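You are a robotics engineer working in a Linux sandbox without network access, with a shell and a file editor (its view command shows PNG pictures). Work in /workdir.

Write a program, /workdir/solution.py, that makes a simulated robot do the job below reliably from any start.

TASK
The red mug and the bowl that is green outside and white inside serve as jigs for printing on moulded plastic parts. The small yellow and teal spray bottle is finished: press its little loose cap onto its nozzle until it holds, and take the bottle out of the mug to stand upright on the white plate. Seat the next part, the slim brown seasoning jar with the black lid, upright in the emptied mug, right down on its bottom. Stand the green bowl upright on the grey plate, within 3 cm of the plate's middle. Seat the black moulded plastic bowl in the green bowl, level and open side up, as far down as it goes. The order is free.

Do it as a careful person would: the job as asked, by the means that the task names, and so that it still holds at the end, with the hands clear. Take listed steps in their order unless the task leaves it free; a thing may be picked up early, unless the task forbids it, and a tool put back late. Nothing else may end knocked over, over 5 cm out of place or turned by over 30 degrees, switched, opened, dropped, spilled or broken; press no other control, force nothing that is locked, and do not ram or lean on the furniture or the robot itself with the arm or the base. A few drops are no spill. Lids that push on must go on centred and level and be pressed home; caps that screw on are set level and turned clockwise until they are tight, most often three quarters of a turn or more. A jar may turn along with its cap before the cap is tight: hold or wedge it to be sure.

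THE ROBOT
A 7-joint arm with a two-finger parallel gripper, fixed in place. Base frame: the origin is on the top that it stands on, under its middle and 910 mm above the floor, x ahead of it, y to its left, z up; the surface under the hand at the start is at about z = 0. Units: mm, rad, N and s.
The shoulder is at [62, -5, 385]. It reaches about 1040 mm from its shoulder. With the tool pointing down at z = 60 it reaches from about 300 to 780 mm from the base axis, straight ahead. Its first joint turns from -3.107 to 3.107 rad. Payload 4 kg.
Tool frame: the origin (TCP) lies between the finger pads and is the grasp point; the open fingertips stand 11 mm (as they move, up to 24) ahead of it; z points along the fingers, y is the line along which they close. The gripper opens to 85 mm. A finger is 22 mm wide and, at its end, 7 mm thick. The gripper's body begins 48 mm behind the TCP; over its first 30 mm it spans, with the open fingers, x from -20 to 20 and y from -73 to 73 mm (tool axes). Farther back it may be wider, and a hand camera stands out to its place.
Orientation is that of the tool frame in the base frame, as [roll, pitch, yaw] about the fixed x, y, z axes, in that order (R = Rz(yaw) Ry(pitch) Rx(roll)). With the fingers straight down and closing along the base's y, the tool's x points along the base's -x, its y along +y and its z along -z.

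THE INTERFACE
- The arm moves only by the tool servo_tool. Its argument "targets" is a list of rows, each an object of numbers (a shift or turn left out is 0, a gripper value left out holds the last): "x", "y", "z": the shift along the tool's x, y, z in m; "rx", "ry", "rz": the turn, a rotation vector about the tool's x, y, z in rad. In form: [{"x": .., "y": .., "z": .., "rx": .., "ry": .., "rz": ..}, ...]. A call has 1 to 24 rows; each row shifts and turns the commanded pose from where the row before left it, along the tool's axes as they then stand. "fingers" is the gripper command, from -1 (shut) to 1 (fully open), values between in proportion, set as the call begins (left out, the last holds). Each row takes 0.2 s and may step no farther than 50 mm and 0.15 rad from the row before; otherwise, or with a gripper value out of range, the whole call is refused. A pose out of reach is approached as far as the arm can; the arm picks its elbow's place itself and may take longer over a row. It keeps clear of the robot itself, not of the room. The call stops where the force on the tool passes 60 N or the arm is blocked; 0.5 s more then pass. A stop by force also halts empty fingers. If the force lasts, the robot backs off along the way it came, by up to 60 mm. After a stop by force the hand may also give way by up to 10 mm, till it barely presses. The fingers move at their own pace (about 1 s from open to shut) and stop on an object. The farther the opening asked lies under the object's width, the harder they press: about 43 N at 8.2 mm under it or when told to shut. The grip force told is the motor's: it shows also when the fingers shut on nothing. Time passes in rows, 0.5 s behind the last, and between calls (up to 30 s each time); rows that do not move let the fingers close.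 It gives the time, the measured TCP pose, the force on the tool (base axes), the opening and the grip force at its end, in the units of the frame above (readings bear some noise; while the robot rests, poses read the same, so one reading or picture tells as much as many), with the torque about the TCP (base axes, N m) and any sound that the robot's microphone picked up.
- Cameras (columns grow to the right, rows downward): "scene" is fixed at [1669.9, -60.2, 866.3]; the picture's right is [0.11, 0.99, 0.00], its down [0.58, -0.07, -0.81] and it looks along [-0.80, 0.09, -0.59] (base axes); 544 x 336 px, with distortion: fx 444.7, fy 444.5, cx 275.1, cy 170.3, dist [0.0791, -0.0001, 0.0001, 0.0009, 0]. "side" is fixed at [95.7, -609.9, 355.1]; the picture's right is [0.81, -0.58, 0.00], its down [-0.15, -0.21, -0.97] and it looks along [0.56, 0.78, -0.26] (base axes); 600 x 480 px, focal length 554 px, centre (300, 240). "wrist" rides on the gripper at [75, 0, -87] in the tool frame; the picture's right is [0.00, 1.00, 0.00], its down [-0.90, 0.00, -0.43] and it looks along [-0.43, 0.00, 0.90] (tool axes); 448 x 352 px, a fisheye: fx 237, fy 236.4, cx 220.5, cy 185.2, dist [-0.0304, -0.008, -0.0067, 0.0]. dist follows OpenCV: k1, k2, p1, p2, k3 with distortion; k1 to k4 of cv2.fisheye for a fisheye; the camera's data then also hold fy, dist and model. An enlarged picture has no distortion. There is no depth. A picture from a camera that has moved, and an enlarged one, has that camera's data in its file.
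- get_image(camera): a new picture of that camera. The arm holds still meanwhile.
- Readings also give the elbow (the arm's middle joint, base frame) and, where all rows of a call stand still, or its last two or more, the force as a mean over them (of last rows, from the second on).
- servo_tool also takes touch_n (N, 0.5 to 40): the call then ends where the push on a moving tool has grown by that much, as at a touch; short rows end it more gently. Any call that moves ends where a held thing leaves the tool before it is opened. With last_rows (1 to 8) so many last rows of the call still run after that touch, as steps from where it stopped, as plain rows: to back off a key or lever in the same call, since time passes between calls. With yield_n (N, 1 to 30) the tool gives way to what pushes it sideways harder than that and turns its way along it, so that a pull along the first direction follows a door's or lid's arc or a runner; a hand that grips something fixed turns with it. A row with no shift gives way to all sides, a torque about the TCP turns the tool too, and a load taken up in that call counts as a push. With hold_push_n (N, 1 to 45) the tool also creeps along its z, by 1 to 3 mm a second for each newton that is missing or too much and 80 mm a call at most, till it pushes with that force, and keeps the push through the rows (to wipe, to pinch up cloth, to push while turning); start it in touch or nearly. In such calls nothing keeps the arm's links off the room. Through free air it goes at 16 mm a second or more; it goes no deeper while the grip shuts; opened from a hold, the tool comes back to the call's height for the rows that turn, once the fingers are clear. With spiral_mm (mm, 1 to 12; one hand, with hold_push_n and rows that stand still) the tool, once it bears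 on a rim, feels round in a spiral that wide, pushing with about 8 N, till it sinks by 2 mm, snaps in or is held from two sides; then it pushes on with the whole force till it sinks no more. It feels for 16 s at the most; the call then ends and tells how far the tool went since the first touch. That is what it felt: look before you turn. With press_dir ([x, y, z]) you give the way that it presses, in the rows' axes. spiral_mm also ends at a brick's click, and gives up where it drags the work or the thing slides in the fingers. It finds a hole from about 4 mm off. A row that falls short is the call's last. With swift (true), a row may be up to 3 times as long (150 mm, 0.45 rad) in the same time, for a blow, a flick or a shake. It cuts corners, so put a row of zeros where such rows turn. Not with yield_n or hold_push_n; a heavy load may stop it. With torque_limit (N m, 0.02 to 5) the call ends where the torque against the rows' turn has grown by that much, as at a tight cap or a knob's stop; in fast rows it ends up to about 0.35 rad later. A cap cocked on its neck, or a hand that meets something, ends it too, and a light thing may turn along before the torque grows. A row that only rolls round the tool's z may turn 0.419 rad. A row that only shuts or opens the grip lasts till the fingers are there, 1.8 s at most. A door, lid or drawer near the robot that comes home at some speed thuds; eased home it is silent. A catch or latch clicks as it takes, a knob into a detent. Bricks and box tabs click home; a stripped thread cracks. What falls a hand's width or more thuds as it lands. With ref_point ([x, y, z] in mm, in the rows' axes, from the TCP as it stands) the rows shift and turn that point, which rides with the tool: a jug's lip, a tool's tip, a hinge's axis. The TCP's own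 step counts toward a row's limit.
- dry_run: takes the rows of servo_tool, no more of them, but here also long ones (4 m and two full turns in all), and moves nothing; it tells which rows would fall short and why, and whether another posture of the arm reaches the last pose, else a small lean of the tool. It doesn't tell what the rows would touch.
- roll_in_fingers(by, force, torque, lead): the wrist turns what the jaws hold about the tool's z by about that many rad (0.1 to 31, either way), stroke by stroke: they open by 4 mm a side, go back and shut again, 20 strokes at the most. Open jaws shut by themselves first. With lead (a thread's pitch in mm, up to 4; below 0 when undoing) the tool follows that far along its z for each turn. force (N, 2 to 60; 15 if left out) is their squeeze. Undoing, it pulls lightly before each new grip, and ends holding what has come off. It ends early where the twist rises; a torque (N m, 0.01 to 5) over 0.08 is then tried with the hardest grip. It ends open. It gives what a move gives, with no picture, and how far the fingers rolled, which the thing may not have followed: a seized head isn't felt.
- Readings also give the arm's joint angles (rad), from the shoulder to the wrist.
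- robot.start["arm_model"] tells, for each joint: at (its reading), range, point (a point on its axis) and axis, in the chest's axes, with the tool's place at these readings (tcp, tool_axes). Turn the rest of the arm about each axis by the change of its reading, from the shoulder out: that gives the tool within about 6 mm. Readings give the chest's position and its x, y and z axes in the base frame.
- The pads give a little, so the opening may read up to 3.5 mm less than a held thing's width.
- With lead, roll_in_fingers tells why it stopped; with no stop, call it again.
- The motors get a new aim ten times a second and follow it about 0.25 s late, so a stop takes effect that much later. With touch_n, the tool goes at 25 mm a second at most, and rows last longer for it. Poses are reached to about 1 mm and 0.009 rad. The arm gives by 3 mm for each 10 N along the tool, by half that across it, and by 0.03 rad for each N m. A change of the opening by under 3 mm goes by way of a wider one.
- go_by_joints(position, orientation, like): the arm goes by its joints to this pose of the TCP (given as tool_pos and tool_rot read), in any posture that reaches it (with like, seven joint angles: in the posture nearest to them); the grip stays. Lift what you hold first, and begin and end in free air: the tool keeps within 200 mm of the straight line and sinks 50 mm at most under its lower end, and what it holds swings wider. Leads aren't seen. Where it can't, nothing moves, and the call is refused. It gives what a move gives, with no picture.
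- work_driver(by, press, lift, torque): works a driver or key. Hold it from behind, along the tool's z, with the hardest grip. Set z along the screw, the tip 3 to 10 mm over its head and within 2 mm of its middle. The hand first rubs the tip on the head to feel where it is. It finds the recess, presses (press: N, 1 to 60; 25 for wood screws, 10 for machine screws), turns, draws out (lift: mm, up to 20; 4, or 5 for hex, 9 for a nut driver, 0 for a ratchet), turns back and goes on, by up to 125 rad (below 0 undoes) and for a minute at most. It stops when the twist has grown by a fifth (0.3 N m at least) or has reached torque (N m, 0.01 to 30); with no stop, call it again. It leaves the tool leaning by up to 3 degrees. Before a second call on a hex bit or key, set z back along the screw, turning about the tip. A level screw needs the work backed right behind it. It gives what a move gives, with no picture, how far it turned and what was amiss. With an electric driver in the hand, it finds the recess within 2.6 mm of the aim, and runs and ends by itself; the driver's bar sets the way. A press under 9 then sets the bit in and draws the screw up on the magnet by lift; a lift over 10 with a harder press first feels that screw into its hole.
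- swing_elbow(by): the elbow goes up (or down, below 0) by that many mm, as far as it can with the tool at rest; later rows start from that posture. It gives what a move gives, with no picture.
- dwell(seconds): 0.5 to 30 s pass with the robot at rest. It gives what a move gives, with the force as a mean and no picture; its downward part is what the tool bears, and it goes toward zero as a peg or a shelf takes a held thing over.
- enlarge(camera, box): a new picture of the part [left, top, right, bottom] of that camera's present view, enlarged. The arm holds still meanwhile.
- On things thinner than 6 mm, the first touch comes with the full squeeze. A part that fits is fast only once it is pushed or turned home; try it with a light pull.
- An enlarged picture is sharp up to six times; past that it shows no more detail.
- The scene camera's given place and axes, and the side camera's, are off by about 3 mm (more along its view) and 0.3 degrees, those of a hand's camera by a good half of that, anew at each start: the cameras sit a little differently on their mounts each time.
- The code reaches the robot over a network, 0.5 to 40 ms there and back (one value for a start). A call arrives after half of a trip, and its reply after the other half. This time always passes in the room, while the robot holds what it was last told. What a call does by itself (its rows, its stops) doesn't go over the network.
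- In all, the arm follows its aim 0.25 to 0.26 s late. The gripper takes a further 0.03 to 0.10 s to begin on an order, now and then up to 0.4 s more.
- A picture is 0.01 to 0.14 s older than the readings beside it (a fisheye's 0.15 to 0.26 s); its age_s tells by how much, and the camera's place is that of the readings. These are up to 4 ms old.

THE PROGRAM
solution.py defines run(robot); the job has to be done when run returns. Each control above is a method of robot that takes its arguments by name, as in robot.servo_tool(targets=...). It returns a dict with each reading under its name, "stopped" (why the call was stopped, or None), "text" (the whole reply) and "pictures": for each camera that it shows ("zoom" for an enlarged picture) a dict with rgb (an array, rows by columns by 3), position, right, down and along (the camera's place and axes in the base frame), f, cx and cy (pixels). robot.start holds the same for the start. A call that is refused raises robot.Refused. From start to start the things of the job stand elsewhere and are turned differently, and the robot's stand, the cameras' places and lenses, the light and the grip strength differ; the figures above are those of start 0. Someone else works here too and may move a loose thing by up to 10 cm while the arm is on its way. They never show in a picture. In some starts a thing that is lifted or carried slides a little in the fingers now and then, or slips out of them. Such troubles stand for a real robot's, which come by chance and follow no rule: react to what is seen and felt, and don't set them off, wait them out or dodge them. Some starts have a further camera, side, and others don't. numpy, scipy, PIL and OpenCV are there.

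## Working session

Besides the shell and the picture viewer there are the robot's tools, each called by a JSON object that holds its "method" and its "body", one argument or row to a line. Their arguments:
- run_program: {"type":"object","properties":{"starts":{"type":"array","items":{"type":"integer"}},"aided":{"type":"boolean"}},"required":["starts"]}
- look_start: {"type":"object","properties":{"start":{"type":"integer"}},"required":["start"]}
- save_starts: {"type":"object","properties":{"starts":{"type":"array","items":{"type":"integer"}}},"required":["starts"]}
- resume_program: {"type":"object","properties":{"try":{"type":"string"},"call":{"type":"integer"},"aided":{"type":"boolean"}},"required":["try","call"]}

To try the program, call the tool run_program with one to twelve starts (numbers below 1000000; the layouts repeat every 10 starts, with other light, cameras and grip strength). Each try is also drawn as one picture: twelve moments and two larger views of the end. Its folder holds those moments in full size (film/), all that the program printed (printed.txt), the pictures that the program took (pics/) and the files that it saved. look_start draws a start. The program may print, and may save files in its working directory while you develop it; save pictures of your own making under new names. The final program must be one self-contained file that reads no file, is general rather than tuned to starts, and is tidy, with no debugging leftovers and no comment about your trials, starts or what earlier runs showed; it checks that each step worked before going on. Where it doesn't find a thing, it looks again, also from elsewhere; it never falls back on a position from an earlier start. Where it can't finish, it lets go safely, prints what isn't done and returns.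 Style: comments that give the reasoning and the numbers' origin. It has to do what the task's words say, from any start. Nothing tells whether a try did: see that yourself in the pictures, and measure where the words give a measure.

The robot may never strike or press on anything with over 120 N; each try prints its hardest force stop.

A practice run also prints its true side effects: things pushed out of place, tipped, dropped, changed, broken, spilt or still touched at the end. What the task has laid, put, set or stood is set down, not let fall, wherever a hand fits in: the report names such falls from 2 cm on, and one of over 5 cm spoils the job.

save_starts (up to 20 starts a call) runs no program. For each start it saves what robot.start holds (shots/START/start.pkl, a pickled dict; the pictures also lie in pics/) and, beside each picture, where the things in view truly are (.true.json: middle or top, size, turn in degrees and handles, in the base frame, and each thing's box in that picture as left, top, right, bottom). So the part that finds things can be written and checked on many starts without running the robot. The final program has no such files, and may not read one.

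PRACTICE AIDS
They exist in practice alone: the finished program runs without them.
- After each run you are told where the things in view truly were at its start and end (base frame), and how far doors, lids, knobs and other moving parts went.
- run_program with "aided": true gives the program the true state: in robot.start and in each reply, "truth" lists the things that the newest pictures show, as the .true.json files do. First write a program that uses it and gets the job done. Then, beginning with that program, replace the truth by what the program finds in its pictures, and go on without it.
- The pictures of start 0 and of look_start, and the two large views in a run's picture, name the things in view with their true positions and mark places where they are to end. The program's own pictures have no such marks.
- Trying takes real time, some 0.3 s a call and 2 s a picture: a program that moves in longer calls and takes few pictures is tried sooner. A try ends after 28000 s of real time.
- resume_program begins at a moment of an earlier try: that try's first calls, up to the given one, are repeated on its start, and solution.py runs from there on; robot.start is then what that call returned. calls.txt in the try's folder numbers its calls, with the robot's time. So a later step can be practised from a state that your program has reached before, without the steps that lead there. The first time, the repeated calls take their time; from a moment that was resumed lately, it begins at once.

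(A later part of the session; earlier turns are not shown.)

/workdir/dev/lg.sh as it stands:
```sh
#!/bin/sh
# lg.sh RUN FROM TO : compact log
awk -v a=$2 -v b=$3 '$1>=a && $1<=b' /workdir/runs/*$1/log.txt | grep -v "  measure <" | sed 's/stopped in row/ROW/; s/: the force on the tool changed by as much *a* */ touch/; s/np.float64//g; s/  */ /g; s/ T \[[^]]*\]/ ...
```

View /workdir/runs/050_start116/film.png

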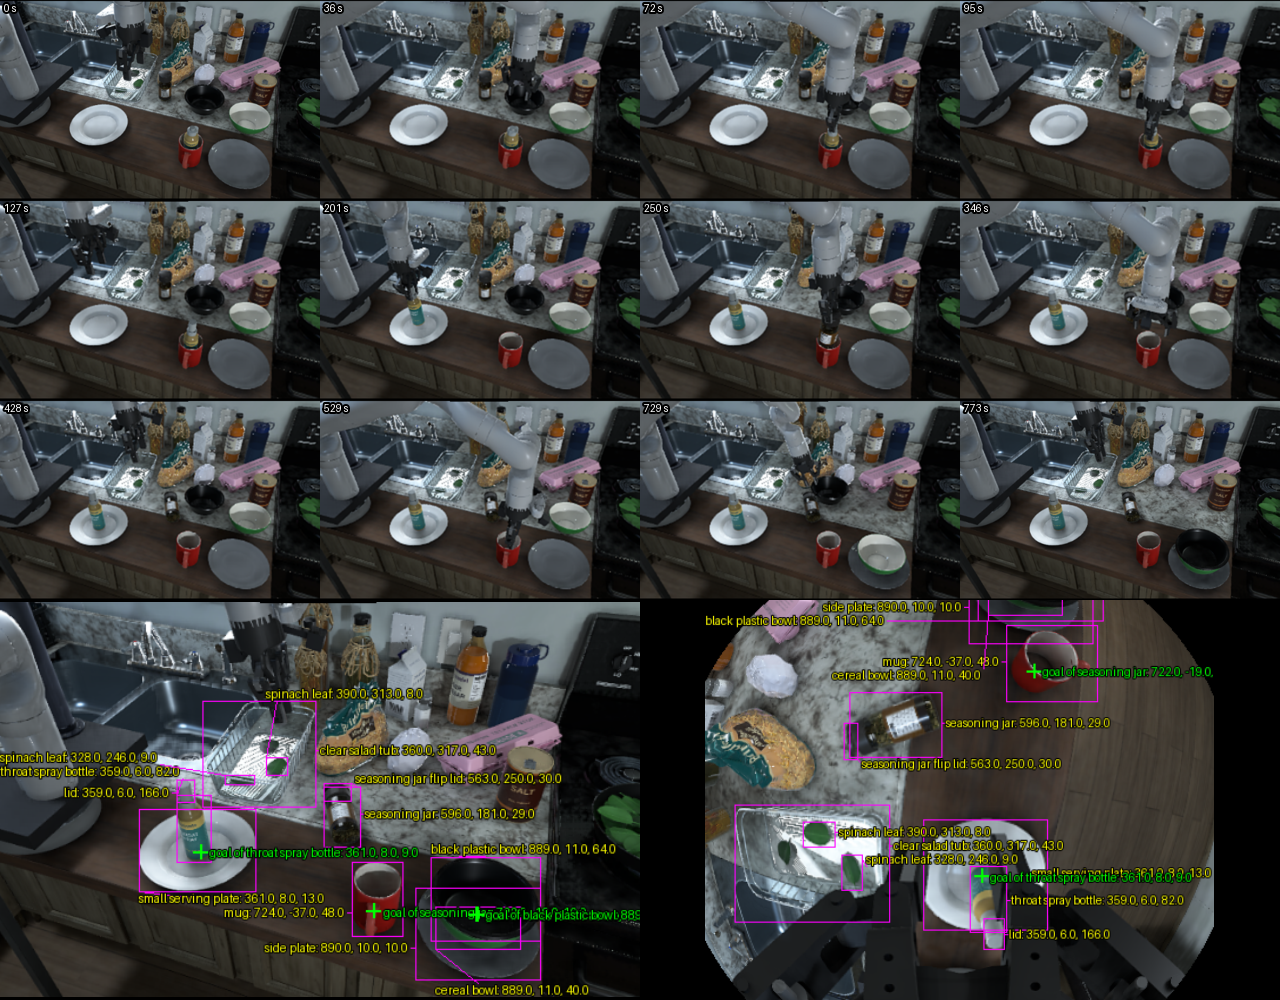

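```bash
cd /workdir && sh dev/lg.sh 050_start116 112 215 210
```

```text
112 recognise 'white plate' -> <white plate [361.1 9.1 0. ] tilt 0.0 sc 0.85 ERR [ 0.1 1.1 -0.5] ttilt 0>
112 recognise 'grey plate' -> <grey plate [890.7 10.9 0. ] tilt 0.0 sc 0.89 ERR [0.7 0.9 0. ] ttilt 0>
112 recognise 'green bowl' -> <green bowl [908.5 198.8 4.9] tilt 6.7 sc 0.80 ERR [ 4.6 -0.7 4.7] ttilt 0>
112 recognise 'black bowl' -> <black bowl [716.4 264.2 0. ] tilt 0.0 sc 0.90 ERR [ 0.4 1.2 -0.5] ttilt 0>
112 search 'mug' array([729.8, -19.7, 0. ]) (125.0) -> <mug [729.9 -19.7 0. ] tilt 0.0 sc 0.67 ERR [-0.1 -0.2 -0.5] ttilt 0>
112 recognise 'mug' -> <mug [729.8 -19.7 0. ] tilt 0.0 sc 0.67 ERR [-0.2 -0.2 -0.5] ttilt 0>
112 search 'capped bottle' (460.0) -> <capped bottle [728.6 -18.1 7. ] tilt 0.0 sc 0.61 ERR [0.6 0.9 0. ] ttilt 0>
112 search 'jar' array([542.1, 266.7, 0. ]) (125.0) -> <jar [542.1 266.7 0. ] tilt 0.0 sc 0.66 ERR [0.1 0.7 0. ] ttilt 0>
112 recognise 'jar' -> <jar [542.1 266.7 0. ] tilt 0.0 sc 0.66 ERR [0.1 0.7 0. ] ttilt 0>
112 take_stock -> True
112 transfer 'capped bottle' 'white plate'
112 pick <capped bottle [361.1 9.1 6. ] tilt 0.0 sc 0.00 ERR [-366.9 28.1 -1. ] ttilt 0>
112 plan_grip <capped bottle [728.6 -18.1 7. ] tilt 0.0 sc 0.61 ERR [0.6 0.9 0. ] ttilt 0> <capped bottle [361.1 9.1 6. ] tilt 0.0 sc 0.00 ERR [-366.9 28.1 -1. ] ttilt 0> None -> (array([-0., -1., 0.]), 1, 0.0)
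112 approach 'capped bottle'
113 . servo 8 [728.6 -19.8 219.7] F [0.1, 0.2, -0.4] w 58.1 
114 . servo 1 [729.6 -17.1 216.4] F [-0.8, 0.3, 0.3] w 58.1 
115 . servo 1 {'fingers': 0.36} [729.5 -17.1 216.4] F [-0.2, -0.4, 0.3] w 58.1 
117 recognise 'black bowl' -> <black bowl [716.3 264. 0. ] tilt 0.0 sc 0.78 ERR [ 0.3 1. -0.5] ttilt 0>
117 recognise 'mug' -> <mug [730.2 -19.4 0. ] tilt 0.0 sc 0.85 ERR [ 0.2 0.1 -0.5] ttilt 0>
117 recognise 'capped bottle' -> <capped bottle [728.8 -18.4 7. ] tilt 0.0 sc 0.74 ERR [0.8 0.6 0. ] ttilt 0>
118 . servo 1 [727.8 -17.7 215.6] F [-0.6, 0.1, -0.6] w 58.1 
121 recognise 'capped bottle' -> <capped bottle [728.6 -18.7 7. ] tilt 0.0 sc 0.84 ERR [0.6 0.3 0. ] ttilt 0>
122 . servo 1 [728.7 -19. 215.6] F [0.8, 0.4, 0.1] w 58.1 
123 . servo 12 {'touch_n': 6} [728.1 -19.5 154.4] F [-0.2, 0.4, -0.4] w 58.1 
126 . servo 1 [729.2 -18.3 155.9] F [-0.8, 0.6, -0.9] w 58.1 
126 approach -> True
127 . servo 1 {'fingers': -1.0} [729.2 -18.4 155.7] F [1.0, -0.2, -0.9] w 30.8 
128 . servo 4 [729.6 -18.3 268. ] F [-0.9, 0.2, -3.0] w 30.8 
131 measure_held -> <capped bottle [731.6 -18.7 129.2] tilt 1.3 sc 0.00 ERR [4.2 0.7 9.2] ttilt 0> hs 0.74 inhand [ 1.5 0.5 139.2] axis [ 1.3 -0.4]
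131 bring_over 'white plate' (18.0)
132 . servo 11 [354.9 10.4 259.1] F [0.8, -0.6, -2.1] w 30.8 
133 . servo 3 [358.2 6.9 181. ] F [0.1, 0.1, -2.7] w 30.8 
135 measure_held -> <capped bottle [360.3 9.1 31.5] tilt 0.8 sc 0.00 ERR [0.6 0.3 0.5] ttilt 1> hs 0.74 inhand [ -1.1 -0.9 150.2] axis [0.5 0.1]
135 recognise 'white plate' -> <white plate [361.4 8.7 0. ] tilt 0.0 sc 0.98 ERR [ 0.4 0.7 -0.5] ttilt 0>
135 set_down array([361.4, 8.7, 6. ]) (30.6)
136 . servo 1 [362. 8.2 186.6] F [0.0, -0.6, -3.1] w 30.8 
137 . servo 4 {'touch_n': 4} [359.8 7.4 168.4] F [0.1, 0.1, -1.3] w 30.8 
138 . servo 19 {'touch_n': 4} [359. 7. 156.9] F [0.0, -0.1, -1.7] w 30.8 ROW 11 touch
139 . servo 1 {'fingers': -0.09} [359. 6.9 157. ] F [0.3, -0.1, 0.2] w 38.7 
140 . servo 1 {'fingers': 0.36} [359. 6.9 157. ] F [-0.1, 1.1, 0.1] w 58.0 
141 . servo 2 [357.5 5.9 215.6] F [-0.2, 0.4, -0.1] w 58.0 
141 set_down -> True
141 inspect 'capped bottle'
144 recognise 'capped bottle' -> <capped bottle [359.5 6.5 6. ] tilt 0.0 sc 0.82 ERR [0.5 0.5 0. ] ttilt 0>
144 transfer 'jar' 'mug'
144 pick <jar [729.8 -19.7 7. ] tilt 0.0 sc 0.00 ERR [ 187.8 -285.7 7. ] ttilt 0>
144 plan_grip <jar [542.1 266.7 0. ] tilt 0.0 sc 0.66 ERR [0.1 0.7 0. ] ttilt 0> <jar [729.8 -19.7 7. ] tilt 0.0 sc 0.00 ERR [ 187.8 -285.7 7. ] ttilt 0> None -> (array([ 0.5, -0.9, 0. ]), 1, 0.0)
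144 approach 'jar'
145 . servo 1 [357.6 7.5 219.7] F [0.5, -0.2, -0.6] w 58.0 
146 . servo 10 [545. 265.4 222. ] F [-0.1, 0.1, -1.2] w 58.0 
147 . servo 1 [541.5 266. 215.2] F [-0.3, 0.5, -0.3] w 58.0 
148 . servo 1 {'fingers': 1.0} [541.4 266. 215.2] F [-0.2, -0.1, -0.3] w 85.3 
150 search 'jar' array([542.5, 266.7, 0. ]) (125.0) -> <jar [542.5 266.7 0. ] tilt 0.0 sc 0.62 ERR [0.5 0.7 0. ] ttilt 0>
150 recognise 'jar' -> <jar [542.5 266.7 0. ] tilt 0.0 sc 0.62 ERR [0.5 0.7 0. ] ttilt 0>
151 . servo 2 [542.8 265.5 157. ] F [-0.2, 0.6, 0.3] w 85.3 
154 search 'jar' array([542., 266., 0.]) (125.0) -> <jar [542. 266. 0.] tilt 0.0 sc 0.70 ERR [-0. 0. 0.] ttilt 0>
154 recognise 'jar' -> <jar [542. 266. 0.] tilt 0.0 sc 0.70 ERR [-0. 0. 0.] ttilt 0>
155 . servo 1 [542.1 267.4 159.8] F [0.2, 0.2, 0.1] w 85.3 
156 . servo 1 [541.1 267.2 158.4] F [-0.5, 0.5, 1.1] w 85.3 
157 . servo 1 [541.1 267.1 158.5] F [0.3, -0.7, 1.1] w 85.3 
158 . servo 9 {'touch_n': 6} [540.7 264.9 116.6] F [-0.2, -0.5, 0.5] w 85.3 
161 . servo 1 [542.3 266.4 116.6] F [0.6, 0.9, 0.7] w 85.3 
162 . servo 1 [541.2 265.9 116.6] F [-0.5, 0.9, 0.9] w 85.3 
162 approach -> True
163 . servo 1 {'fingers': -1.0} [541.4 265.8 116.9] F [-0.5, 0.7, -0.4] w 56.7 
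164 . servo 4 [539.4 266.5 238.1] F [-0.7, -0.3, -0.5] w 56.1 
167 measure_held -> <jar [538. 265.6 130.4] tilt 2.7 sc 0.00 ERR [-0.2 0.8 37.3] ttilt 1> hs 0.53 inhand [ -2.2 0.7 108.2] axis [2.9 0. ]
167 bring_over 'mug' (18.0)
168 . servo 9 [659.7 -16.8 243.3] F [-0.1, -0.3, -0.4] w 56.1 
171 measure_held -> <jar [668.5 -19.2 127.7] tilt 1.1 sc 0.00 ERR [ 4.4 -0.4 29.7] ttilt 4> hs 0.48 inhand [ 2.7 2. 116.5] axis [ 3.9 -0.3]
171 recognise 'black bowl' -> <black bowl [716. 264.1 0. ] tilt 0.0 sc 0.78 ERR [ 0. 1.1 -0.5] ttilt 0>
171 recognise 'mug' -> <mug [730.8 -19.6 0. ] tilt 0.0 sc 0.89 ERR [ 0.8 -0.1 -0.5] ttilt 0>
172 !!! SLID seasoning jar [ 1. 1. 83.] -> [-6.6 1.5 82.5] tilt 3 at [717.0, -20.0, 157.0]
172 . servo 2 [718.5 -18.9 239.8] F [-0.8, -0.3, 3.5] w 56.6 
173 !!! SLID seasoning jar [-6.6 1.5 82.5] -> [-18. 1.5 79.3] tilt 13 at [708.0, -19.0, 145.0]
173 !!! MOVED mug [730.0, -38.0, 48.0] [716.0, -38.0, 55.0] 16
173 . servo 1 [720.6 -18. 225.4] F [1.1, -0.6, -2.3] w 56.6 
176 measure_held -> <jar [723.5 -17.1 108.8] tilt 4.1 sc 0.00 ERR [18.8 0.8 25.6] ttilt 12> hs 0.44 inhand [ -6.5 -0.1 118.1] axis [8.2 0.6]
176 set_down array([730.8, -19.6, 7. ]) (100.3)
177 !!! MOVED mug [717.0, -38.0, 54.0] [721.0, -40.0, 52.0] 11
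177 . servo 1 [721.1 -18.4 224.4] F [0.2, -0.5, -1.1] w 56.6 
178 . servo 1 [720.8 -19.8 225.8] F [1.5, -0.4, 0.3] w 56.6 
179 . servo 1 [719.8 -18.2 224. ] F [1.0, 0.3, -0.5] w 56.6 
180 . servo 1 [720.4 -18.5 225.1] F [0.8, -0.4, -0.8] w 56.6 
181 !!! SLID seasoning jar [-17.9 1.4 79.4] -> [-12.3 0.9 81.5] tilt 4 at [721.0, -19.0, 71.0]
181 !!! MOVED mug [720.0, -40.0, 52.0] [724.0, -38.0, 48.0] 0
181 . servo 18 {'touch_n': 4} [721.7 -17.2 153.4] F [0.6, -0.4, -0.3] w 56.6 ROW 16 touch
182 . servo 3 [720.1 -17.5 225.5] F [0.1, -0.1, -1.6] w 56.6 
182 set_down -> False
182 bring_over 'mug' (18.0)
183 . servo 1 [719.8 -18.1 239.2] F [-0.2, -0.2, -0.1] w 56.6 
184 . servo 2 [652.6 -19.3 251.8] F [-0.8, -0.3, 0.4] w 56.6 
187 measure_held -> <jar [653. -21.3 133.1] tilt 2.4 sc 0.00 ERR [ 3.2 1.1 26.1] ttilt 3> hs 0.57 inhand [-16.7 0.7 117.4] axis [10.3 -0.7]
187 recognise 'black bowl' -> <black bowl [716.3 264.7 0. ] tilt 0.0 sc 0.82 ERR [ 0.3 1.7 -0.5] ttilt 0>
187 recognise 'mug' -> <mug [723. -19.2 0. ] tilt 0.0 sc 0.90 ERR [ 1.2 0.4 -0.5] ttilt 0>
188 . servo 2 [719. -20.3 238.8] F [0.0, -0.5, -0.6] w 56.6 
189 . servo 1 [717. -18.3 232.4] F [0.6, 0.1, -0.3] w 56.6 
192 measure_held -> <jar [722.4 -18.6 119. ] tilt 0.3 sc 0.00 ERR [ 2.3 0.7 31. ] ttilt 1> hs 0.62 inhand [-15.3 1.4 112.7] axis [10.3 -0.9]
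193 !!! SLID seasoning jar [-11.8 1.5 80.8] -> [15.7 28.7 91.3] tilt 33 at [683.0, -46.0, 159.0]
193 !!! MOVED mug [724.0, -38.0, 48.0] [721.0, -45.0, 50.0] 9
193 . servo 2 [650.9 -19.2 246.5] F [-0.8, -0.4, 2.4] w 56.6 
196 measure_held RAISES Trouble('the jar has slipped too far in the fingers')
196 bring_over RAISES Trouble('the jar has slipped too far in the fingers')
196 transfer RAISES Trouble('the jar has slipped too far in the fingers')
196 PRINT Trouble: the jar has slipped too far in the fingers
196 take_stock
196 put_back
197 !!! SLID seasoning jar [15.6 28.2 91.3] -> [ 9.6 21.7 91. ] tilt 25 at [677.0, -39.0, 175.0]
197 !!! MOVED mug [721.0, -45.0, 50.0] [724.0, -37.0, 48.0] 0
197 . servo 1 [651.4 -19.1 263.3] F [0.4, -0.2, 0.5] w 56.6 
198 !!! SLID seasoning jar [ 9.6 21.7 91. ] -> [ 5.1 -29.5 238.2] tilt 90 at [600.0, 183.0, 29.0]
198 . servo 9 [586.9 145.3 265.7] F [-0.4, 2.1, -1.2] w 4.3 ROW 7: the held thing left the tool; the commande 
198 PRINT On the way back: the thing left the fingers
199 . servo 1 {'fingers': -0.71} [588.6 140.8 265.7] F [-1.2, -1.0, 0.5] w 12.3 
200 . servo 1 {'fingers': 1.0} [588.6 140.8 265.6] F [-0.2, -0.3, 0.7] w 85.2 
201 . servo 2 [582.4 138.5 330.4] F [0.4, 0.2, 0.7] w 85.2 
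201 survey ['white plate', 'grey plate', 'green bowl', 'black bowl', 'mug', 'capped bottle', 'jar']
202 . servo 4 [699.6 99.9 295.5] F [1.1, -0.1, 0.0] w 85.2 
205 . servo 6 [521.4 82.4 328.7] F [0.7, -0.3, -0.1] w 85.2 
207 recognise 'white plate' -> <white plate [361.5 8.6 0. ] tilt 0.0 sc 0.95 ERR [ 0.5 0.6 -0.5] ttilt 0>
207 recognise 'grey plate' -> <grey plate [891. 11. 0.] tilt 0.0 sc 0.91 ERR [1. 1. 0.] ttilt 0>
207 recognise 'green bowl' -> <green bowl [901.2 200.8 0. ] tilt 0.0 sc 0.77 ERR [1.2 0.8 0. ] ttilt 0>
207 recognise 'black bowl' -> <black bowl [716.5 264.3 0. ] tilt 0.0 sc 0.91 ERR [ 0.5 1.3 -0.5] ttilt 0>
207 recognise 'mug' -> <mug [723.2 -18.9 0. ] tilt 0.0 sc 0.90 ERR [ 1.4 -0.3 -0.5] ttilt 0>
207 search 'capped bottle' array([359.7, 7.3, 6. ]) (125.0) -> <capped bottle [359.7 7.3 6. ] tilt 0.0 sc 0.69 ERR [0.7 1.3 0. ] ttilt 0>
207 recognise 'capped bottle' -> <capped bottle [359.7 7.3 6. ] tilt 0.0 sc 0.69 ERR [0.7 1.3 0. ] ttilt 0>
207 search 'jar' (460.0) -> <jar [718.2 -5. 0. ] tilt 0.0 sc 0.60 ERR [ 118.2 -188. 34. ] ttilt 90>
207 take_stock -> True
207 transfer 'jar' 'mug'
207 pick <jar [723.2 -18.9 7. ] tilt 0.0 sc 0.00 ERR [ 123.2 -201.9 41. ] ttilt 90>
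207 plan_grip <jar [718.2 -5. 0. ] tilt 0.0 sc 0.60 ERR [ 118.2 -188. 34. ] ttilt 90> <jar [723.2 -18.9 7. ] tilt 0.0 sc 0.00 ERR [ 123.2 -201.9 41. ] ttilt 90> None -> (array([-0., -1., 0.]), 1, 0.0)
207 approach 'jar'
208 . servo 7 [716.7 -5. 216.2] F [0.2, -1.1, 0.3] w 85.2 
209 . servo 1 {'fingers': 1.0} [716.3 -5. 214.7] F [-0.3, -0.1, -0.5] w 85.2 
211 recognise 'black bowl' -> <black bowl [716.3 264.2 0. ] tilt 0.0 sc 0.79 ERR [ 0.3 1.2 -0.5] ttilt 0>
211 search 'jar' array([731.1, -10.3, 7. ]) (125.0) -> <jar [734. -15.7 7. ] tilt 0.0 sc 0.88 ERR [ 134. -198.7 41. ] ttilt 90>
211 recognise 'jar' -> <jar [734. -15.7 7. ] tilt 0.0 sc 0.88 ERR [ 134. -198.7 41. ] ttilt 90>
212 . servo 2 [734.4 -18.2 166.6] F [-0.3, -0.4, 0.3] w 85.2 
215 search 'jar' array([737.4, -17.2, 7. ]) (125.0) -> None
215 recognise 'jar' -> <jar [737.4 -17.3 7. ] tilt 0.0 sc 0.43 ERR [ 137.4 -200.3 41. ] ttilt 90>
```

```bash
cd /workdir && ls && ls dev && wc -l dev/vision.py dev/job.py dev/debug.py && cat dev/build.sh && cat dev/job.py
```

```text
__pycache__
dev
pics
runs
shots
solution.py
start0
a1.py
a10.py
a11.py
a12.py
a13.py
a14.py
a2.py
a3.py
a4.py
a5.py
a6.py
a7.py
a8.py
a9.py
b_out.png
build.sh
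cal.pkl
cal.py
data.py
debug.py
e1.py
e10.py
e11.py
e12.py
e13.py
e14.py
e2.py
e3.py
e4.py
e4base.py
e5.py
e6.py
e7.py
e8.py
e9.py
ends.py
ev.sh
fin.py
g_out.png
job.py
job_v1.py
job_v10.py
job_v2.py
job_v3.py
job_v4.py
job_v5.py
job_v6.py
job_v7.py
job_v8.py
job_v9.py
kin.py
lg.sh
lib0.py
map.py
mk8.sh
mk9.sh
mont.py
n1.pkl
n1.py
n2.py
n3.py
n4.py
o1.py
o2.py
off.py
p2.py
prof.py
prog.py
r1.py
r2.py
r3.py
r4.py
r5.py
rec.py
sheet.png
sheet.py
sheet214.png
sheet216.png
sol_023.py
sol_036.py
sol_040.py
t1.py
t2.py
t220.py
t3.py
t4.py
t5.py
tp.pkl
tp.py
tp10.py
tp11.py
tp12.py
tp13.py
tp2.py
tp3.pkl
tp3.py
tp4.py
tp5.py
tp6.py
tp7.pkl
tp7.py
tp8.py
tp9.py
ts.pkl
ts.py
v1.py
v2.py
v3.py
v4.py
v5.py
vision.py
vision_v1.py
vision_v6.py
vision_v7.py
vision_v8.py
x1.py
x2.py
x3.py
x4.py
x5.py
x6.py
z247.png
z252.png
z252b.png
z255.png
  425 dev/vision.py
  890 dev/job.py
   77 dev/debug.py
 1392 total
#!/bin/sh
cd /workdir/dev
if [ "$1" = debug ]; then cat vision.py job.py debug.py > ../solution.py; else cat vision.py job.py > ../solution.py; fi
cat vision.py job.py > prog.py
python3 -m py_compile ../solution.py


# ---------------------------------------------------------------------------
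# The arm
# ---------------------------------------------------------------------------

class Trouble(Exception):
    """A step did not go as planned; the text says how."""


def bearing_of(vector):
    return np.arctan2(vector[1], vector[0])


def pointing_down(bearing, lean=0.):
    """Tool axes with the hand camera toward the bearing and the fingers down, or leaning that way."""
    x = heading(bearing)
    return np.column_stack([x, np.cross(x, UP), -UP]) @ turn((0, lean, 0))


def blend(first, last, part):
    """Tool axes part of the way from first to last. The camera swings round by the far side,
    because the last joint has its stop where the camera faces the robot."""
    bearings = [bearing_of(axes[:, 0]) for axes in (first, last)]
    leans = [Rotation.from_matrix(pointing_down(bearing).T @ axes).as_rotvec()
             for bearing, axes in zip(bearings, (first, last))]
    return pointing_down(np.interp(part, (0, 1), bearings)) @ turn(leans[0] + part * (leans[1] - leans[0]))


class Arm:
    """The robot's controls in terms of poses in the base frame."""

    def __init__(self, robot):
        self.robot, self.loaded = robot, False
        self.mount_error = np.zeros(3)  # of the hand camera, in tool axes
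        self.note(robot.start)

    def note(self, reply):
        self.reply = reply
        self.place = np.array(reply["tool_pos"], float)
        self.axes = Rotation.from_euler("xyz", reply["tool_rot"]).as_matrix()
        self.opening = reply["gripper_width"]
        # The thinnest thing, the black bowl's wall, reads 3 mm.
        if self.loaded and (self.opening < 1.5 or "left the tool" in (reply["stopped"] or "")):
            self.loaded = False
            raise Trouble("the thing left the fingers")

    def unfold(self):
        """Takes the posture with the elbow up and the wrist's rolls at zero, high over the table:
        from there the hand can turn far either way."""
        orientation = Rotation.from_matrix(pointing_down(0.)).as_euler("xyz")
        self.note(self.robot.go_by_joints(position=[560, 0, 330], orientation=orientation.tolist(),
                                          like=[0, .6, 0, 1.3, 0, 1.24, 0]))

    def way(self, place, axes, count=30):
        """The poses along the straight way to the given one, in that many steps."""
        return [(self.place + part * (place - self.place), blend(self.axes, axes, part))
                for part in np.linspace(0, 1, count + 1)]

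    def steps(self, place, axes, count):
        """That way as shifts (m) and turns, each in the tool's axes as they then stand."""
        way = self.way(place, axes, count)
        return np.array([[*(end - start) @ old / 1000, *Rotation.from_matrix(old.T @ new).as_rotvec()]
                         for (start, old), (end, new) in zip(way, way[1:])])

    def stroke(self, place, axes, pace=35., touch=None):
        """Goes straight to the pose at pace mm a row, or at 0.11 rad of the 0.15 that a row may
        turn. Tells whether a touch (N) ended the way."""
        twist = 30 * np.linalg.norm(self.steps(place, axes, 30)[:, 3:], axis=1).max()
        count = int(max(np.linalg.norm(place - self.place) / pace, twist / .11)) + 1
        rows = [dict(zip(("x", "y", "z", "rx", "ry", "rz"), step)) for step in self.steps(place, axes, count).tolist()]
        for i in range(0, count, 24):
            self.note(self.robot.servo_tool(targets=rows[i:i + 24], **({"touch_n": touch} if touch else {})))
            if self.reply["stopped"] and not touch:
                raise Trouble("the arm stopped: " + self.reply["stopped"])
            if self.reply["stopped"]:
                return True
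        if np.linalg.norm(self.place - place) > 25:
            raise Trouble("the arm fell short")
        return False

    def move(self, place, axes=None, within=None):
        """Goes to the pose through free air. Friction in the joints leaves the tool a little off,
        so for close work the rest is made up until it is within that many mm."""
        axes = self.axes if axes is None else axes
        self.stroke(place, axes)
        for _ in range(4 if within else 0):
            # The heaviest load weighs under 5 N.
            if np.linalg.norm(self.reply["ft_force"]) > 12:
                raise Trouble("the hand has met something")
            askew = Rotation.from_matrix(self.axes.T @ axes).magnitude()
            if np.linalg.norm(self.place - place) < within and askew < .01:
                break
            self.stroke(place, axes)

    def lower(self, depth, touch, pace=2.):
        """Goes down till it touches. The stop comes 0.25 s late and the arm gives 3 mm for 10 N,
        so the overshoot is about 4 N for each mm of pace."""
        return self.stroke(self.place - depth * UP, self.axes, pace, touch)

    def fingers(self, opening):
        self.loaded = False
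        self.note(self.robot.servo_tool(targets=[{}], fingers=float(np.clip(opening / 42.5 - 1, -1, 1))))
        self.loaded = opening == 0 and self.opening > 1.5

    def borne(self):
        """The weight that the tool bears, as a mean over a second."""
        self.note(self.robot.dwell(seconds=1.))
        return -self.reply["mean force"][2]

    def look(self, *bodies):
        """A picture from the hand, and a second, enlarged one of the given bodies if that adds detail."""
        # The picture is up to 0.26 s older than the pose that comes with it, so the arm rests first.
        self.note(self.robot.dwell(seconds=.5))
        hand, error = (self.place, self.axes, self.opening), self.axes @ self.mount_error
        whole = View(self.robot.get_image(camera="wrist")["pictures"]["wrist"], hand, None, error)
        if not bodies:
            return [whole]
        pixels = whole.project(np.vstack([body.outline(whole.eye)[0] for body in bodies]))
        middle = (pixels.min(axis=0) + pixels.max(axis=0)) / 2
        # Enlarging is sharp up to six times, which is a box of 76 px; past half the picture it gains little.
        half = max(38, np.ptp(pixels, axis=0).max() / 2 + 12)
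        if half > 110 or (middle < half).any() or (middle + half > whole.lab.shape[1::-1]).any():
            return [whole]
        box = [int(round(edge)) for edge in (*(middle - half), *(middle + half))]
        return [whole, View(self.robot.enlarge(camera="wrist", box=box)["pictures"]["zoom"], hand, whole, error)]


# ---------------------------------------------------------------------------
# Choosing grips and ways
# ---------------------------------------------------------------------------

class Grip:
    """How a thing is held; mm and rad.

    The point at (radius, height) of the thing lies on the tool's axis, ahead of the TCP by
    ahead. lean is that of the wall between the pads. The fingers come at opening, and shut
    they should read within widths. play is how far the thing's weight may turn it in the
    pads, about the tool's x and y.
    """

    def __init__(self, radius, height, ahead, lean, opening, widths, play):
        self.radius, self.height, self.ahead, self.lean = radius, height, ahead, lean
        self.opening, self.widths, self.play = opening, widths, play

    def fits(self, width):
        return self.widths[0] <= width <= self.widths[1]

    def pose(self, body, out, side, pitch):
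        """The tool's pose with the pads closing along the radial direction out, pitched about that."""
        out = unit(out - (out @ body.axis) * body.axis)
        z = -np.cos(self.lean) * body.axis - np.sin(self.lean) * out
        y = side * (np.cos(self.lean) * out - np.sin(self.lean) * body.axis)
        axes = np.column_stack([np.cross(y, z), y, z]) @ turn((0, pitch, 0))
        return body.at(self.height) + self.radius * out - self.ahead * axes[:, 2], axes


GRIPS = {
    # The fingertips end 10 mm above the cap's open end, clear of the bottle's collar.
    "cap": Grip(0, 21, 12, 0., 50, (21, 27), (0., 0.)),
    # The capped bottle is too tall for the fingers to reach past its collar. They take 14 mm of
    # the collar's 15, down to just above the shoulder, which leaves the most room for a slide.
    "bottle": Grip(0, 133, 16, 0., 58, (27, 34), (.01, .04)),
    # By the lid, so that the fingertips end above the mug's rim. The flip lid's tab adds 4 mm to the
    # width; a pad on it could lift the lid, so such a grip does not pass.
    "jar": Grip(0, 112, 5, 0., 85, (53, 58.3), (.01, .04)),
    # The bowls are wider than the gripper and are pinched at the rim.
    "green bowl": Grip(73, 54.5, 12, .26, 36, (6, 15), (.06, .06)),
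    # 15 mm deep: seated, this rim stands only 19 mm above the green one.
    "black bowl": Grip(71.5, 52, 16.5, .32, 30, (2, 8), (.06, .06)),
}
GRIPS["capped bottle"] = GRIPS["bottle"]

# How far above its holder's foot a thing's foot lies when it is seated there.
SEATS = {
    "cap": {"bottle": 143.},
    "bottle": {"mug": 7., "white plate": 6.},
    "capped bottle": {"mug": 7., "white plate": 6.},
    "jar": {"mug": 7.},
    "green bowl": {"grey plate": 6.},
    "black bowl": {"green bowl": 28.5},
}

SHOULDER = np.array([60., 0., 385.])
ARM_LENGTH = 735.  # from the shoulder to the wrist, outstretched
EYE = np.array([75., 0., -87.])  # the hand camera's place in the tool frame
CRUISE = 215.  # the empty hand crosses at this height, its fingertips above the capped bottle (183 mm)
STAND_OFF = 60.  # this far back from any grip the fingertips are clear of the thing
COMPASS = np.array([heading(angle) for angle in np.radians(np.arange(0, 360, 10))])


def wrist(place, axes):
    """By the arm's model the wrist lies 309.5 mm behind the TCP."""
    return place - 309.5 * axes[:, 2]


def spare_reach(place, axes):
    return ARM_LENGTH - np.linalg.norm(wrist(place, axes) - SHOULDER)


def reachable(spot, height, axes):
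    """The TCP's place over the spot at that height, or as high as the arm gets there."""
    x, y, z = wrist(np.append(spot[:2], 0.), axes) - SHOULDER
    return np.append(spot[:2], min(height, np.sqrt(max((ARM_LENGTH - 2) ** 2 - x * x - y * y, 0)) - z))


def hand_balls(place, axes, opening):
    """Middles and radii of balls that cover the fingers, their linkage, the camera and the wrist."""
    half = opening / 2
    balls = [(0, 0, -75, 26), (0, 0, -110, 40), (83, 0, -104, 22), (-41, 0, -107, 24), (0, 0, -160, 48),
             (0, 0, -220, 48)]
    for side in (-1, 1):
        balls += [(0, side * (half + 4), 12, 11), (0, side * (half + 7), -10, 13), (0, side * (half + 18), -38, 16),
                  (0, side * (half / 2 + 38), -60, 18), (0, side * 58, -82, 18)]
    balls = np.array(balls, float)
    return place + balls[:, :3] @ axes.T, balls[:, 3]


def awkwardness(place, axes, opening, obstacles, room, swing):
    """The cost of working at a pose: 0 is ideal, over 100 is not to be tried.

    room tells how far out the wrist may go toward each point of the compass.
    swing is the camera's best bearing, counted from straight away from the robot.
    """
    middles, radii = hand_balls(place, axes, opening)
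    gaps = np.array([(body.distances(middles) - radii).min() for body in obstacles] + [99.])
    hover = place - STAND_OFF * axes[:, 2]
    reach = min(spare_reach(place, axes), spare_reach(place + 115 * UP, axes),
                spare_reach(np.append(hover[:2], CRUISE), axes))
    bearing = bearing_of(axes[:, 0]) - bearing_of(place - SHOULDER)
    beyond = (COMPASS @ wrist(hover, axes) - room).max()
    barred = (gaps.min() < 3 or (middles[:, 2] - radii).min() < 2 or beyond > 0
              or reach < 3 or abs(bearing) > 2.45)
    twist = 5 * abs(bearing - swing) + 15 * max(abs(bearing) - np.pi / 2, 0)
    return np.maximum(25 - gaps, 0).sum() + max(20 - reach, 0) + twist + 100 * barred


# ---------------------------------------------------------------------------
# The job
# ---------------------------------------------------------------------------

# Where the hand looks from, as (TCP, bearing, lean): far and near first, then from the sides.
OUTLOOKS = [[((700, 100, 300), .15, .35), ((520, 80, 330), .15, .2)],
            [((660, -110, 300), -.2, .3), ((620, 210, 300), .3, .3), ((420, -20, 330), 0., .1)]]
WORKSPACE = (620., 80.), 460.  # middle and radius of the part of the table that is searched
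STILL_THERE = .35  # where a thing was last seen, a third of its outline is proof enough
SURE = .7  # under this score, a better match nearby is looked for
STRAYED = 125.  # someone may move a thing by up to 10 cm
LEVEL = np.radians(3.5)  # twice the doubt of a tilt that is measured from a rim's ellipse

# How far from its holder's middle a thing may seem to stand. The plates have flat middles (of the
# 30 mm allowed on the grey one, 10 are kept for doubt); the green bowl centres what lies level in
# it; and a jar that is nearer to the mug's middle than its rim is can only be inside.
LEEWAY = {"white plate": 35., "grey plate": 20., "green bowl": 10., "mug": 30.}


def apart(a, b):
    """The level distance between two bodies' middles."""
    return np.linalg.norm((a.middle - b.middle)[:2])


def clash(a, b):
    """Whether two things cannot both be at these places, because one would stand inside the other."""
    if apart(a, b) > max(a.shape.radius, b.shape.radius) or a.foot[2] > b.top[2] or b.foot[2] > a.top[2]:
        return False
    if {a.kind, b.kind} == {"black bowl", "green bowl"}:
        # The one fills the other: even when it lies askew, their middles are less than 20 mm apart.
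        return apart(a, b) > 20
    return a.kind not in SEATS.get(b.kind, ()) and b.kind not in SEATS.get(a.kind, ())


def along_sight(body, eye, rise):
< truncated lines 416-730 >
...kind, arm.look(self.things[kind]), 10):
            return False
        place, axes = grip.pose(self.things[kind], *style)
        arm.move(place - back, axes, within=1.5)
        if not arm.stroke(place, axes, 5., touch=6):
            body = self.measure(self.things[kind], arm.look())
            if body.score > STILL_THERE and apart(body, self.things[kind]) < 6:
                arm.move(place, axes, within=1.2)
                return True
        arm.move(place - STAND_OFF * axes[:, 2], axes)
        return False

    def pick(self, goal):
        """Grips a thing in a way that also suits setting it down as the goal shows it."""
        arm, kind, grip = self.arm, goal.kind, GRIPS[goal.kind]
        shunned = None
        for _ in range(5):
            style = self.plan_grip(self.things[kind], goal, shunned)
            if not self.approach(kind, style):
                continue
            arm.fingers(0)
            if grip.fits(arm.opening):
                self.seated.discard(kind)
                self.origin = arm.place, arm.axes
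                self.hold(self.things.pop(kind))
                self.swing = -style[1] * np.pi / 2 if grip.radius else 0.
                return
            shunned = style[0]
            self.let_go(grip)
        # What was seen may have been something else, so the thing is to be sought afresh.
        del self.things[kind]
        raise Trouble("no sound grip on the %s" % kind)

    def let_go(self, grip):
        """Opens in two stages, so that the thing is free before the fingers go fast, and backs off."""
        arm = self.arm
        self.held = None
        arm.fingers(min(arm.opening + 8, grip.opening))
        arm.fingers(grip.opening)
        arm.move(arm.place - STAND_OFF * arm.axes[:, 2])

    # -- Setting down --

    def upright_at(self, foot, axes):
        """The tool's pose, near these axes, that stands the held thing upright with its foot there."""
        axis = axes @ self.held.axis
        hinge = np.cross(axis, UP)
        axes = turn(hinge * angle_between(axis, UP) / (np.linalg.norm(hinge) + 1e-12)) @ axes
        return foot - axes @ self.held.foot, axes

    def plan_setting(self, goal):
        """The easiest turn of the hand, about the vertical, for standing the held thing at its goal."""
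        self.widen_room()
        obstacles, opening = self.obstacles(goal), GRIPS[goal.kind].opening
        poses = [self.upright_at(goal.foot, turn(bearing_of(way) * UP) @ self.arm.axes) for way in COMPASS]
        costs = [awkwardness(place, axes, opening, obstacles, self.room, self.swing) for place, axes in poses]
        if min(costs) > 100:
            raise Trouble("no room for the hand where the %s is to go" % goal.kind)
        return poses[int(np.argmin(costs))][1]

    def bring_over(self, holder, gap):
        """Brings the held thing upright over its holder, that gap above its top. Both are measured
        there, last thing, since one may have slid and the other may have been moved."""
        arm, kind = self.arm, self.held.kind
        lift = SHAPES[holder].height + gap
        # A wide thing hides its holder, which is therefore measured from one side first.
        aside = min(2.4 * self.held.shape.radius, 130.) if self.held.shape.radius > 25 else 0.
        for _ in range(4):
            axes = self.plan_setting(self.seat(kind, holder))
            if aside:
                place, axes = self.upright_at(self.things[holder].foot + (lift + 20) * UP, axes)
                spots = [place - back * heading(bearing_of(axes[:, 0])) for back in np.linspace(aside, 0, 6)]
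                spots = [np.append(spot[:2], max(spot[2], self.clear_height(spot, axes))) for spot in spots]
                self.travel(next((spot for spot in spots if spare_reach(spot, axes) > 5), spots[-1]), axes)
                views = arm.look(self.things[holder])
                self.measure_held(views)
                self.notice_changes(views, holder)
                if not self.still_at(holder, views, 20):
                    continue
            self.travel(*self.upright_at(self.things[holder].foot + lift * UP, axes))
            views = arm.look(self.things[holder], self.carried())
            self.measure_held(views)
            if aside:
                # What little shows of the holder now, if anything, only confirms the better measurement.
                old = self.things[holder]
                body, share = self.measure(old, views), judge(views[0], old, self.others(holder))[1]
                if share < .22 or body.score > STILL_THERE and apart(body, old) < 7:
                    return
            elif self.still_at(holder, views, 8):
                return
        raise Trouble("the %s does not stay in one place" % holder)

    def set_down(self, foot, entry):
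        """Lowers the held thing from entry mm above its place until it stands, and lets go there.
        Gives False, with the thing lifted again, if it came to rest too high."""
        arm, kind = self.arm, self.held.kind
        arm.move(*self.upright_at(foot + entry * UP, arm.axes), within=1.)
        # A slide may have put the height in doubt by 10 mm; the last of the way is felt slowly.
        if not arm.lower(entry - 12, 4, 5.) and not arm.lower(28, 4, 1.5):
            raise Trouble("the %s meets no ground" % kind)
        body = self.carried()
        if body.foot[2] > foot[2] + 13:
            arm.move(arm.place + (entry + foot[2] - body.foot[2]) * UP)
            return False
        if kind == "black bowl":
            # The green bowl keeps this one at the slant at which it is let go, so a late slide is made up for.
            self.measure_held(arm.look(body))
            if self.carried().tilt > LEVEL:
                arm.move(arm.place + 15 * UP)
                arm.move(*self.upright_at(foot + 12 * UP, arm.axes), within=1.)
                arm.lower(28, 4, 1.5)
        self.things[kind] = self.rested(self.carried())
        self.seated.add(kind)
        self.let_go(GRIPS[kind])
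        return True

    def inspect(self, kind):
        """Measures a thing that has been let go, and makes sure that the bottle still has its cap."""
        views = self.arm.look(self.things[kind])
        if self.still_at(kind, views, STRAYED) and kind == "capped bottle":
            bare = fit(views, Body("bottle", self.things[kind].foot), self.others(kind), FLAT)
            if bare.score > self.things[kind].score + .1:
                self.name_bottle("bottle")
                raise Trouble("the cap is off the bottle")

    def name_bottle(self, kind):
        self.things[kind] = Body(kind, self.things.pop(self.bottle).foot)
        self.bottle = kind

    # -- The steps --

    def take_up(self, goal):
        """Grips and lifts a thing. Only what has come up straight is taken across the others."""
        self.pick(goal)
        self.rise(*self.upright_at(goal.foot, self.plan_setting(goal)))
        self.measure_held(self.arm.look(self.carried()))
        if not GRIPS[goal.kind].fits(self.arm.opening):
            raise Trouble("the %s hangs crooked in the fingers" % goal.kind)

    def transfer(self, kind, holder):
        """Takes a thing and seats it in the middle of its holder."""
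        self.take_up(self.seat(kind, holder))
        for _ in range(3):
            self.bring_over(holder, 18.)
            if any(step[0] == holder for step in self.due_steps()):
                return self.set_aside()
            if self.set_down(self.seat(kind, holder).foot, SHAPES[holder].height + 12 - SEATS[kind][holder]):
                return self.inspect(kind)
        raise Trouble("the %s does not go down into the %s" % (kind, holder))

    def set_aside(self):
        """Stands the held thing where it was first found, so that its holder can be put in place.
        The last 80 mm are felt, in case something has been moved there."""
        home = self.homes[self.held.kind]
        self.travel(*self.upright_at(home.foot + 80 * UP, self.plan_setting(home)))
        self.measure_held(self.arm.look(self.carried()))
        if not self.set_down(home.foot, 80.):
            raise Trouble("the %s does not go down in its old place" % home.kind)
        self.inspect(home.kind)

    def over_nozzle(self):
        """Whether the held cap is well down over the nozzle, of whose 9 mm it slides over 7 freely."""
        cap, bottle = self.carried(), self.things.get("bottle")
        return bool(bottle) and apart(cap, bottle) < 6 and cap.foot[2] < bottle.top[2] - 4

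    def feel_onto_nozzle(self, spread):
        """Lowers the held cap over the nozzle. It has 0.6 mm of play there, no more than the arm's
        own scatter, and the bottle stands too loosely to be rubbed on. So where the cap's edge lands
        on the nozzle it is lifted and tried again, along a sunflower spiral of that spread."""
        arm, tip = self.arm, self.things["bottle"].top
        axes = self.upright_at(tip, arm.axes)[1]
        for k in range(10):
            arm.move(*self.upright_at(tip + spread * np.sqrt(k) * heading(2.4 * k) + 5 * UP, axes))
            arm.lower(20, 3, 1.)
            if self.over_nozzle():
                return True
            # The nozzle's top tells the cap's height in the fingers better than the picture did.
            cap = self.carried()
            if 1 < abs(tip[2] - cap.foot[2]) < 8:
                self.hold(cap.moved(along_sight(cap, arm.place + arm.axes @ EYE, tip[2] - cap.foot[2])))
        return False

    def cap_bottle(self):
        """Presses the cap onto the nozzle, and tries it with a light pull."""
        arm = self.arm
        self.tare = arm.borne()
        self.pick(self.seat("cap", "bottle"))
        if not self.over_nozzle():
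            self.true_up_camera()
        # The snap takes about 10 N.
        for spread, push in ((.25, 20), (.4, 20), (.3, 28), (.55, 28)):
            if not self.over_nozzle():
                # From 35 mm above, the camera sees the whole nozzle past the cap.
                self.bring_over("bottle", 35.)
                if not self.feel_onto_nozzle(spread):
                    continue
            clear = arm.place + 12 * UP
            arm.lower(20, push, 1.)
            # A cap that holds takes the bottle up with it; one that does not comes clear.
            arm.move(clear, within=2.)
            if self.bears_bottle():
                arm.lower(24, 4, 1.5)
                self.let_go(GRIPS["cap"])
                self.name_bottle("capped bottle")
                return self.inspect(self.bottle)
        raise Trouble("the cap does not hold on the nozzle")

    # -- The whole --

    def kinds(self):
        """All things, each holder before what may stand in it."""
        loose = ["white plate", "grey plate", "green bowl", "black bowl", "mug", self.bottle, "jar"]
        return loose + ["cap"] * (self.bottle == "bottle")

    def open_steps(self):
        """What still has to go where, going by the latest measurements. The jar, which tips easily,
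        is safe in the mug before the bowls are handled beside its place."""
        steps = [("cap", "bottle")] * (self.bottle == "bottle")
        for kind, holder in ((self.bottle, "white plate"), ("jar", "mug"),
                             ("green bowl", "grey plate"), ("black bowl", "green bowl")):
            body, base = self.things.get(kind), self.things.get(holder)
            in_place = body and base and apart(body, base) < LEEWAY[holder] and body.tilt < LEVEL
            if not (in_place and kind in self.seated):
                steps.append((kind, holder))
        return steps

    def content(self, kind):
        """What stands in or on a thing, if anything. A cap on the nozzle does not count."""
        return next((body.kind for body in self.things.values()
                     if body.kind != "cap" and self.holder_of(body) is self.things[kind]), None)

    def due_steps(self):
        """The open steps, of five tries each, whose things have been found and whose holder is free."""
        return [(kind, holder) for kind, holder in self.open_steps()
                if self.tries[kind, holder] < 5 and {kind, holder, self.bottle} <= set(self.things)
                and self.content(holder) in (None, kind)]

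    def put_back(self):
        """Lowers the held thing till it meets something: where it came from or, failing that, here."""
        arm, (place, axes) = self.arm, self.origin
        # It may hang lower than was measured, a bowl that has swung down by as much as its radius.
        self.hold(self.carried().moved(-self.held.shape.radius * UP))
        try:
            if np.linalg.norm((arm.place - place)[:2]) > 8:
                self.travel(np.append(place[:2], self.clear_height(place, axes)), axes)
        except self.troubles as trouble:
            print("On the way back:", trouble)
        if arm.loaded:
            arm.lower(arm.place[2] - place[2] + 20, 4, 3.)

    def empty_hand(self):
        """Sets down what is in the fingers, if anything, and takes the hand clear."""
        arm = self.arm
        if self.held and self.held.kind == "cap" and self.over_nozzle():
            # A cap on the nozzle stays there: it might take the bottle along.
            self.things["cap"] = self.seat("cap", "bottle")
        elif self.held and arm.loaded:
            self.put_back()
        if self.held:
            self.let_go(GRIPS[self.held.kind])
        elif arm.place[2] < CRUISE:
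            arm.move(arm.place - min(STAND_OFF, CRUISE - arm.place[2]) * arm.axes[:, 2])

    def take_stock(self):
        """Empties the hand and looks at everything anew. Tells whether that could be done."""
        for _ in range(3):
            try:
                self.empty_hand()
                self.survey(self.kinds())
                return True
            except self.troubles as trouble:
                print("Trouble:", trouble)
        return False

    def work(self):
        """Works off the steps that are due, till there is trouble or none is left."""
        while self.due_steps():
            kind, holder = self.due_steps()[0]
            self.tries[kind, holder] += 1
            if kind == "cap":
                self.cap_bottle()
            elif self.content(kind):
                self.take_up(self.homes[self.content(kind)])
                self.set_aside()
            else:
                self.transfer(kind, holder)

    def run(self):
        """Takes stock and works, till a survey shows nothing more that can be done."""
        try:
            self.arm.unfold()
        except self.troubles as trouble:
            print("Trouble:", trouble)
        while self.take_stock() and self.due_steps():
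            try:
                self.work()
            except self.troubles as trouble:
                print("Trouble:", trouble)
        for kind, holder in self.open_steps():
            print("Not done: seating the %s in or on the %s." % (kind, holder))


def run(robot):
    Job(robot).run()
```

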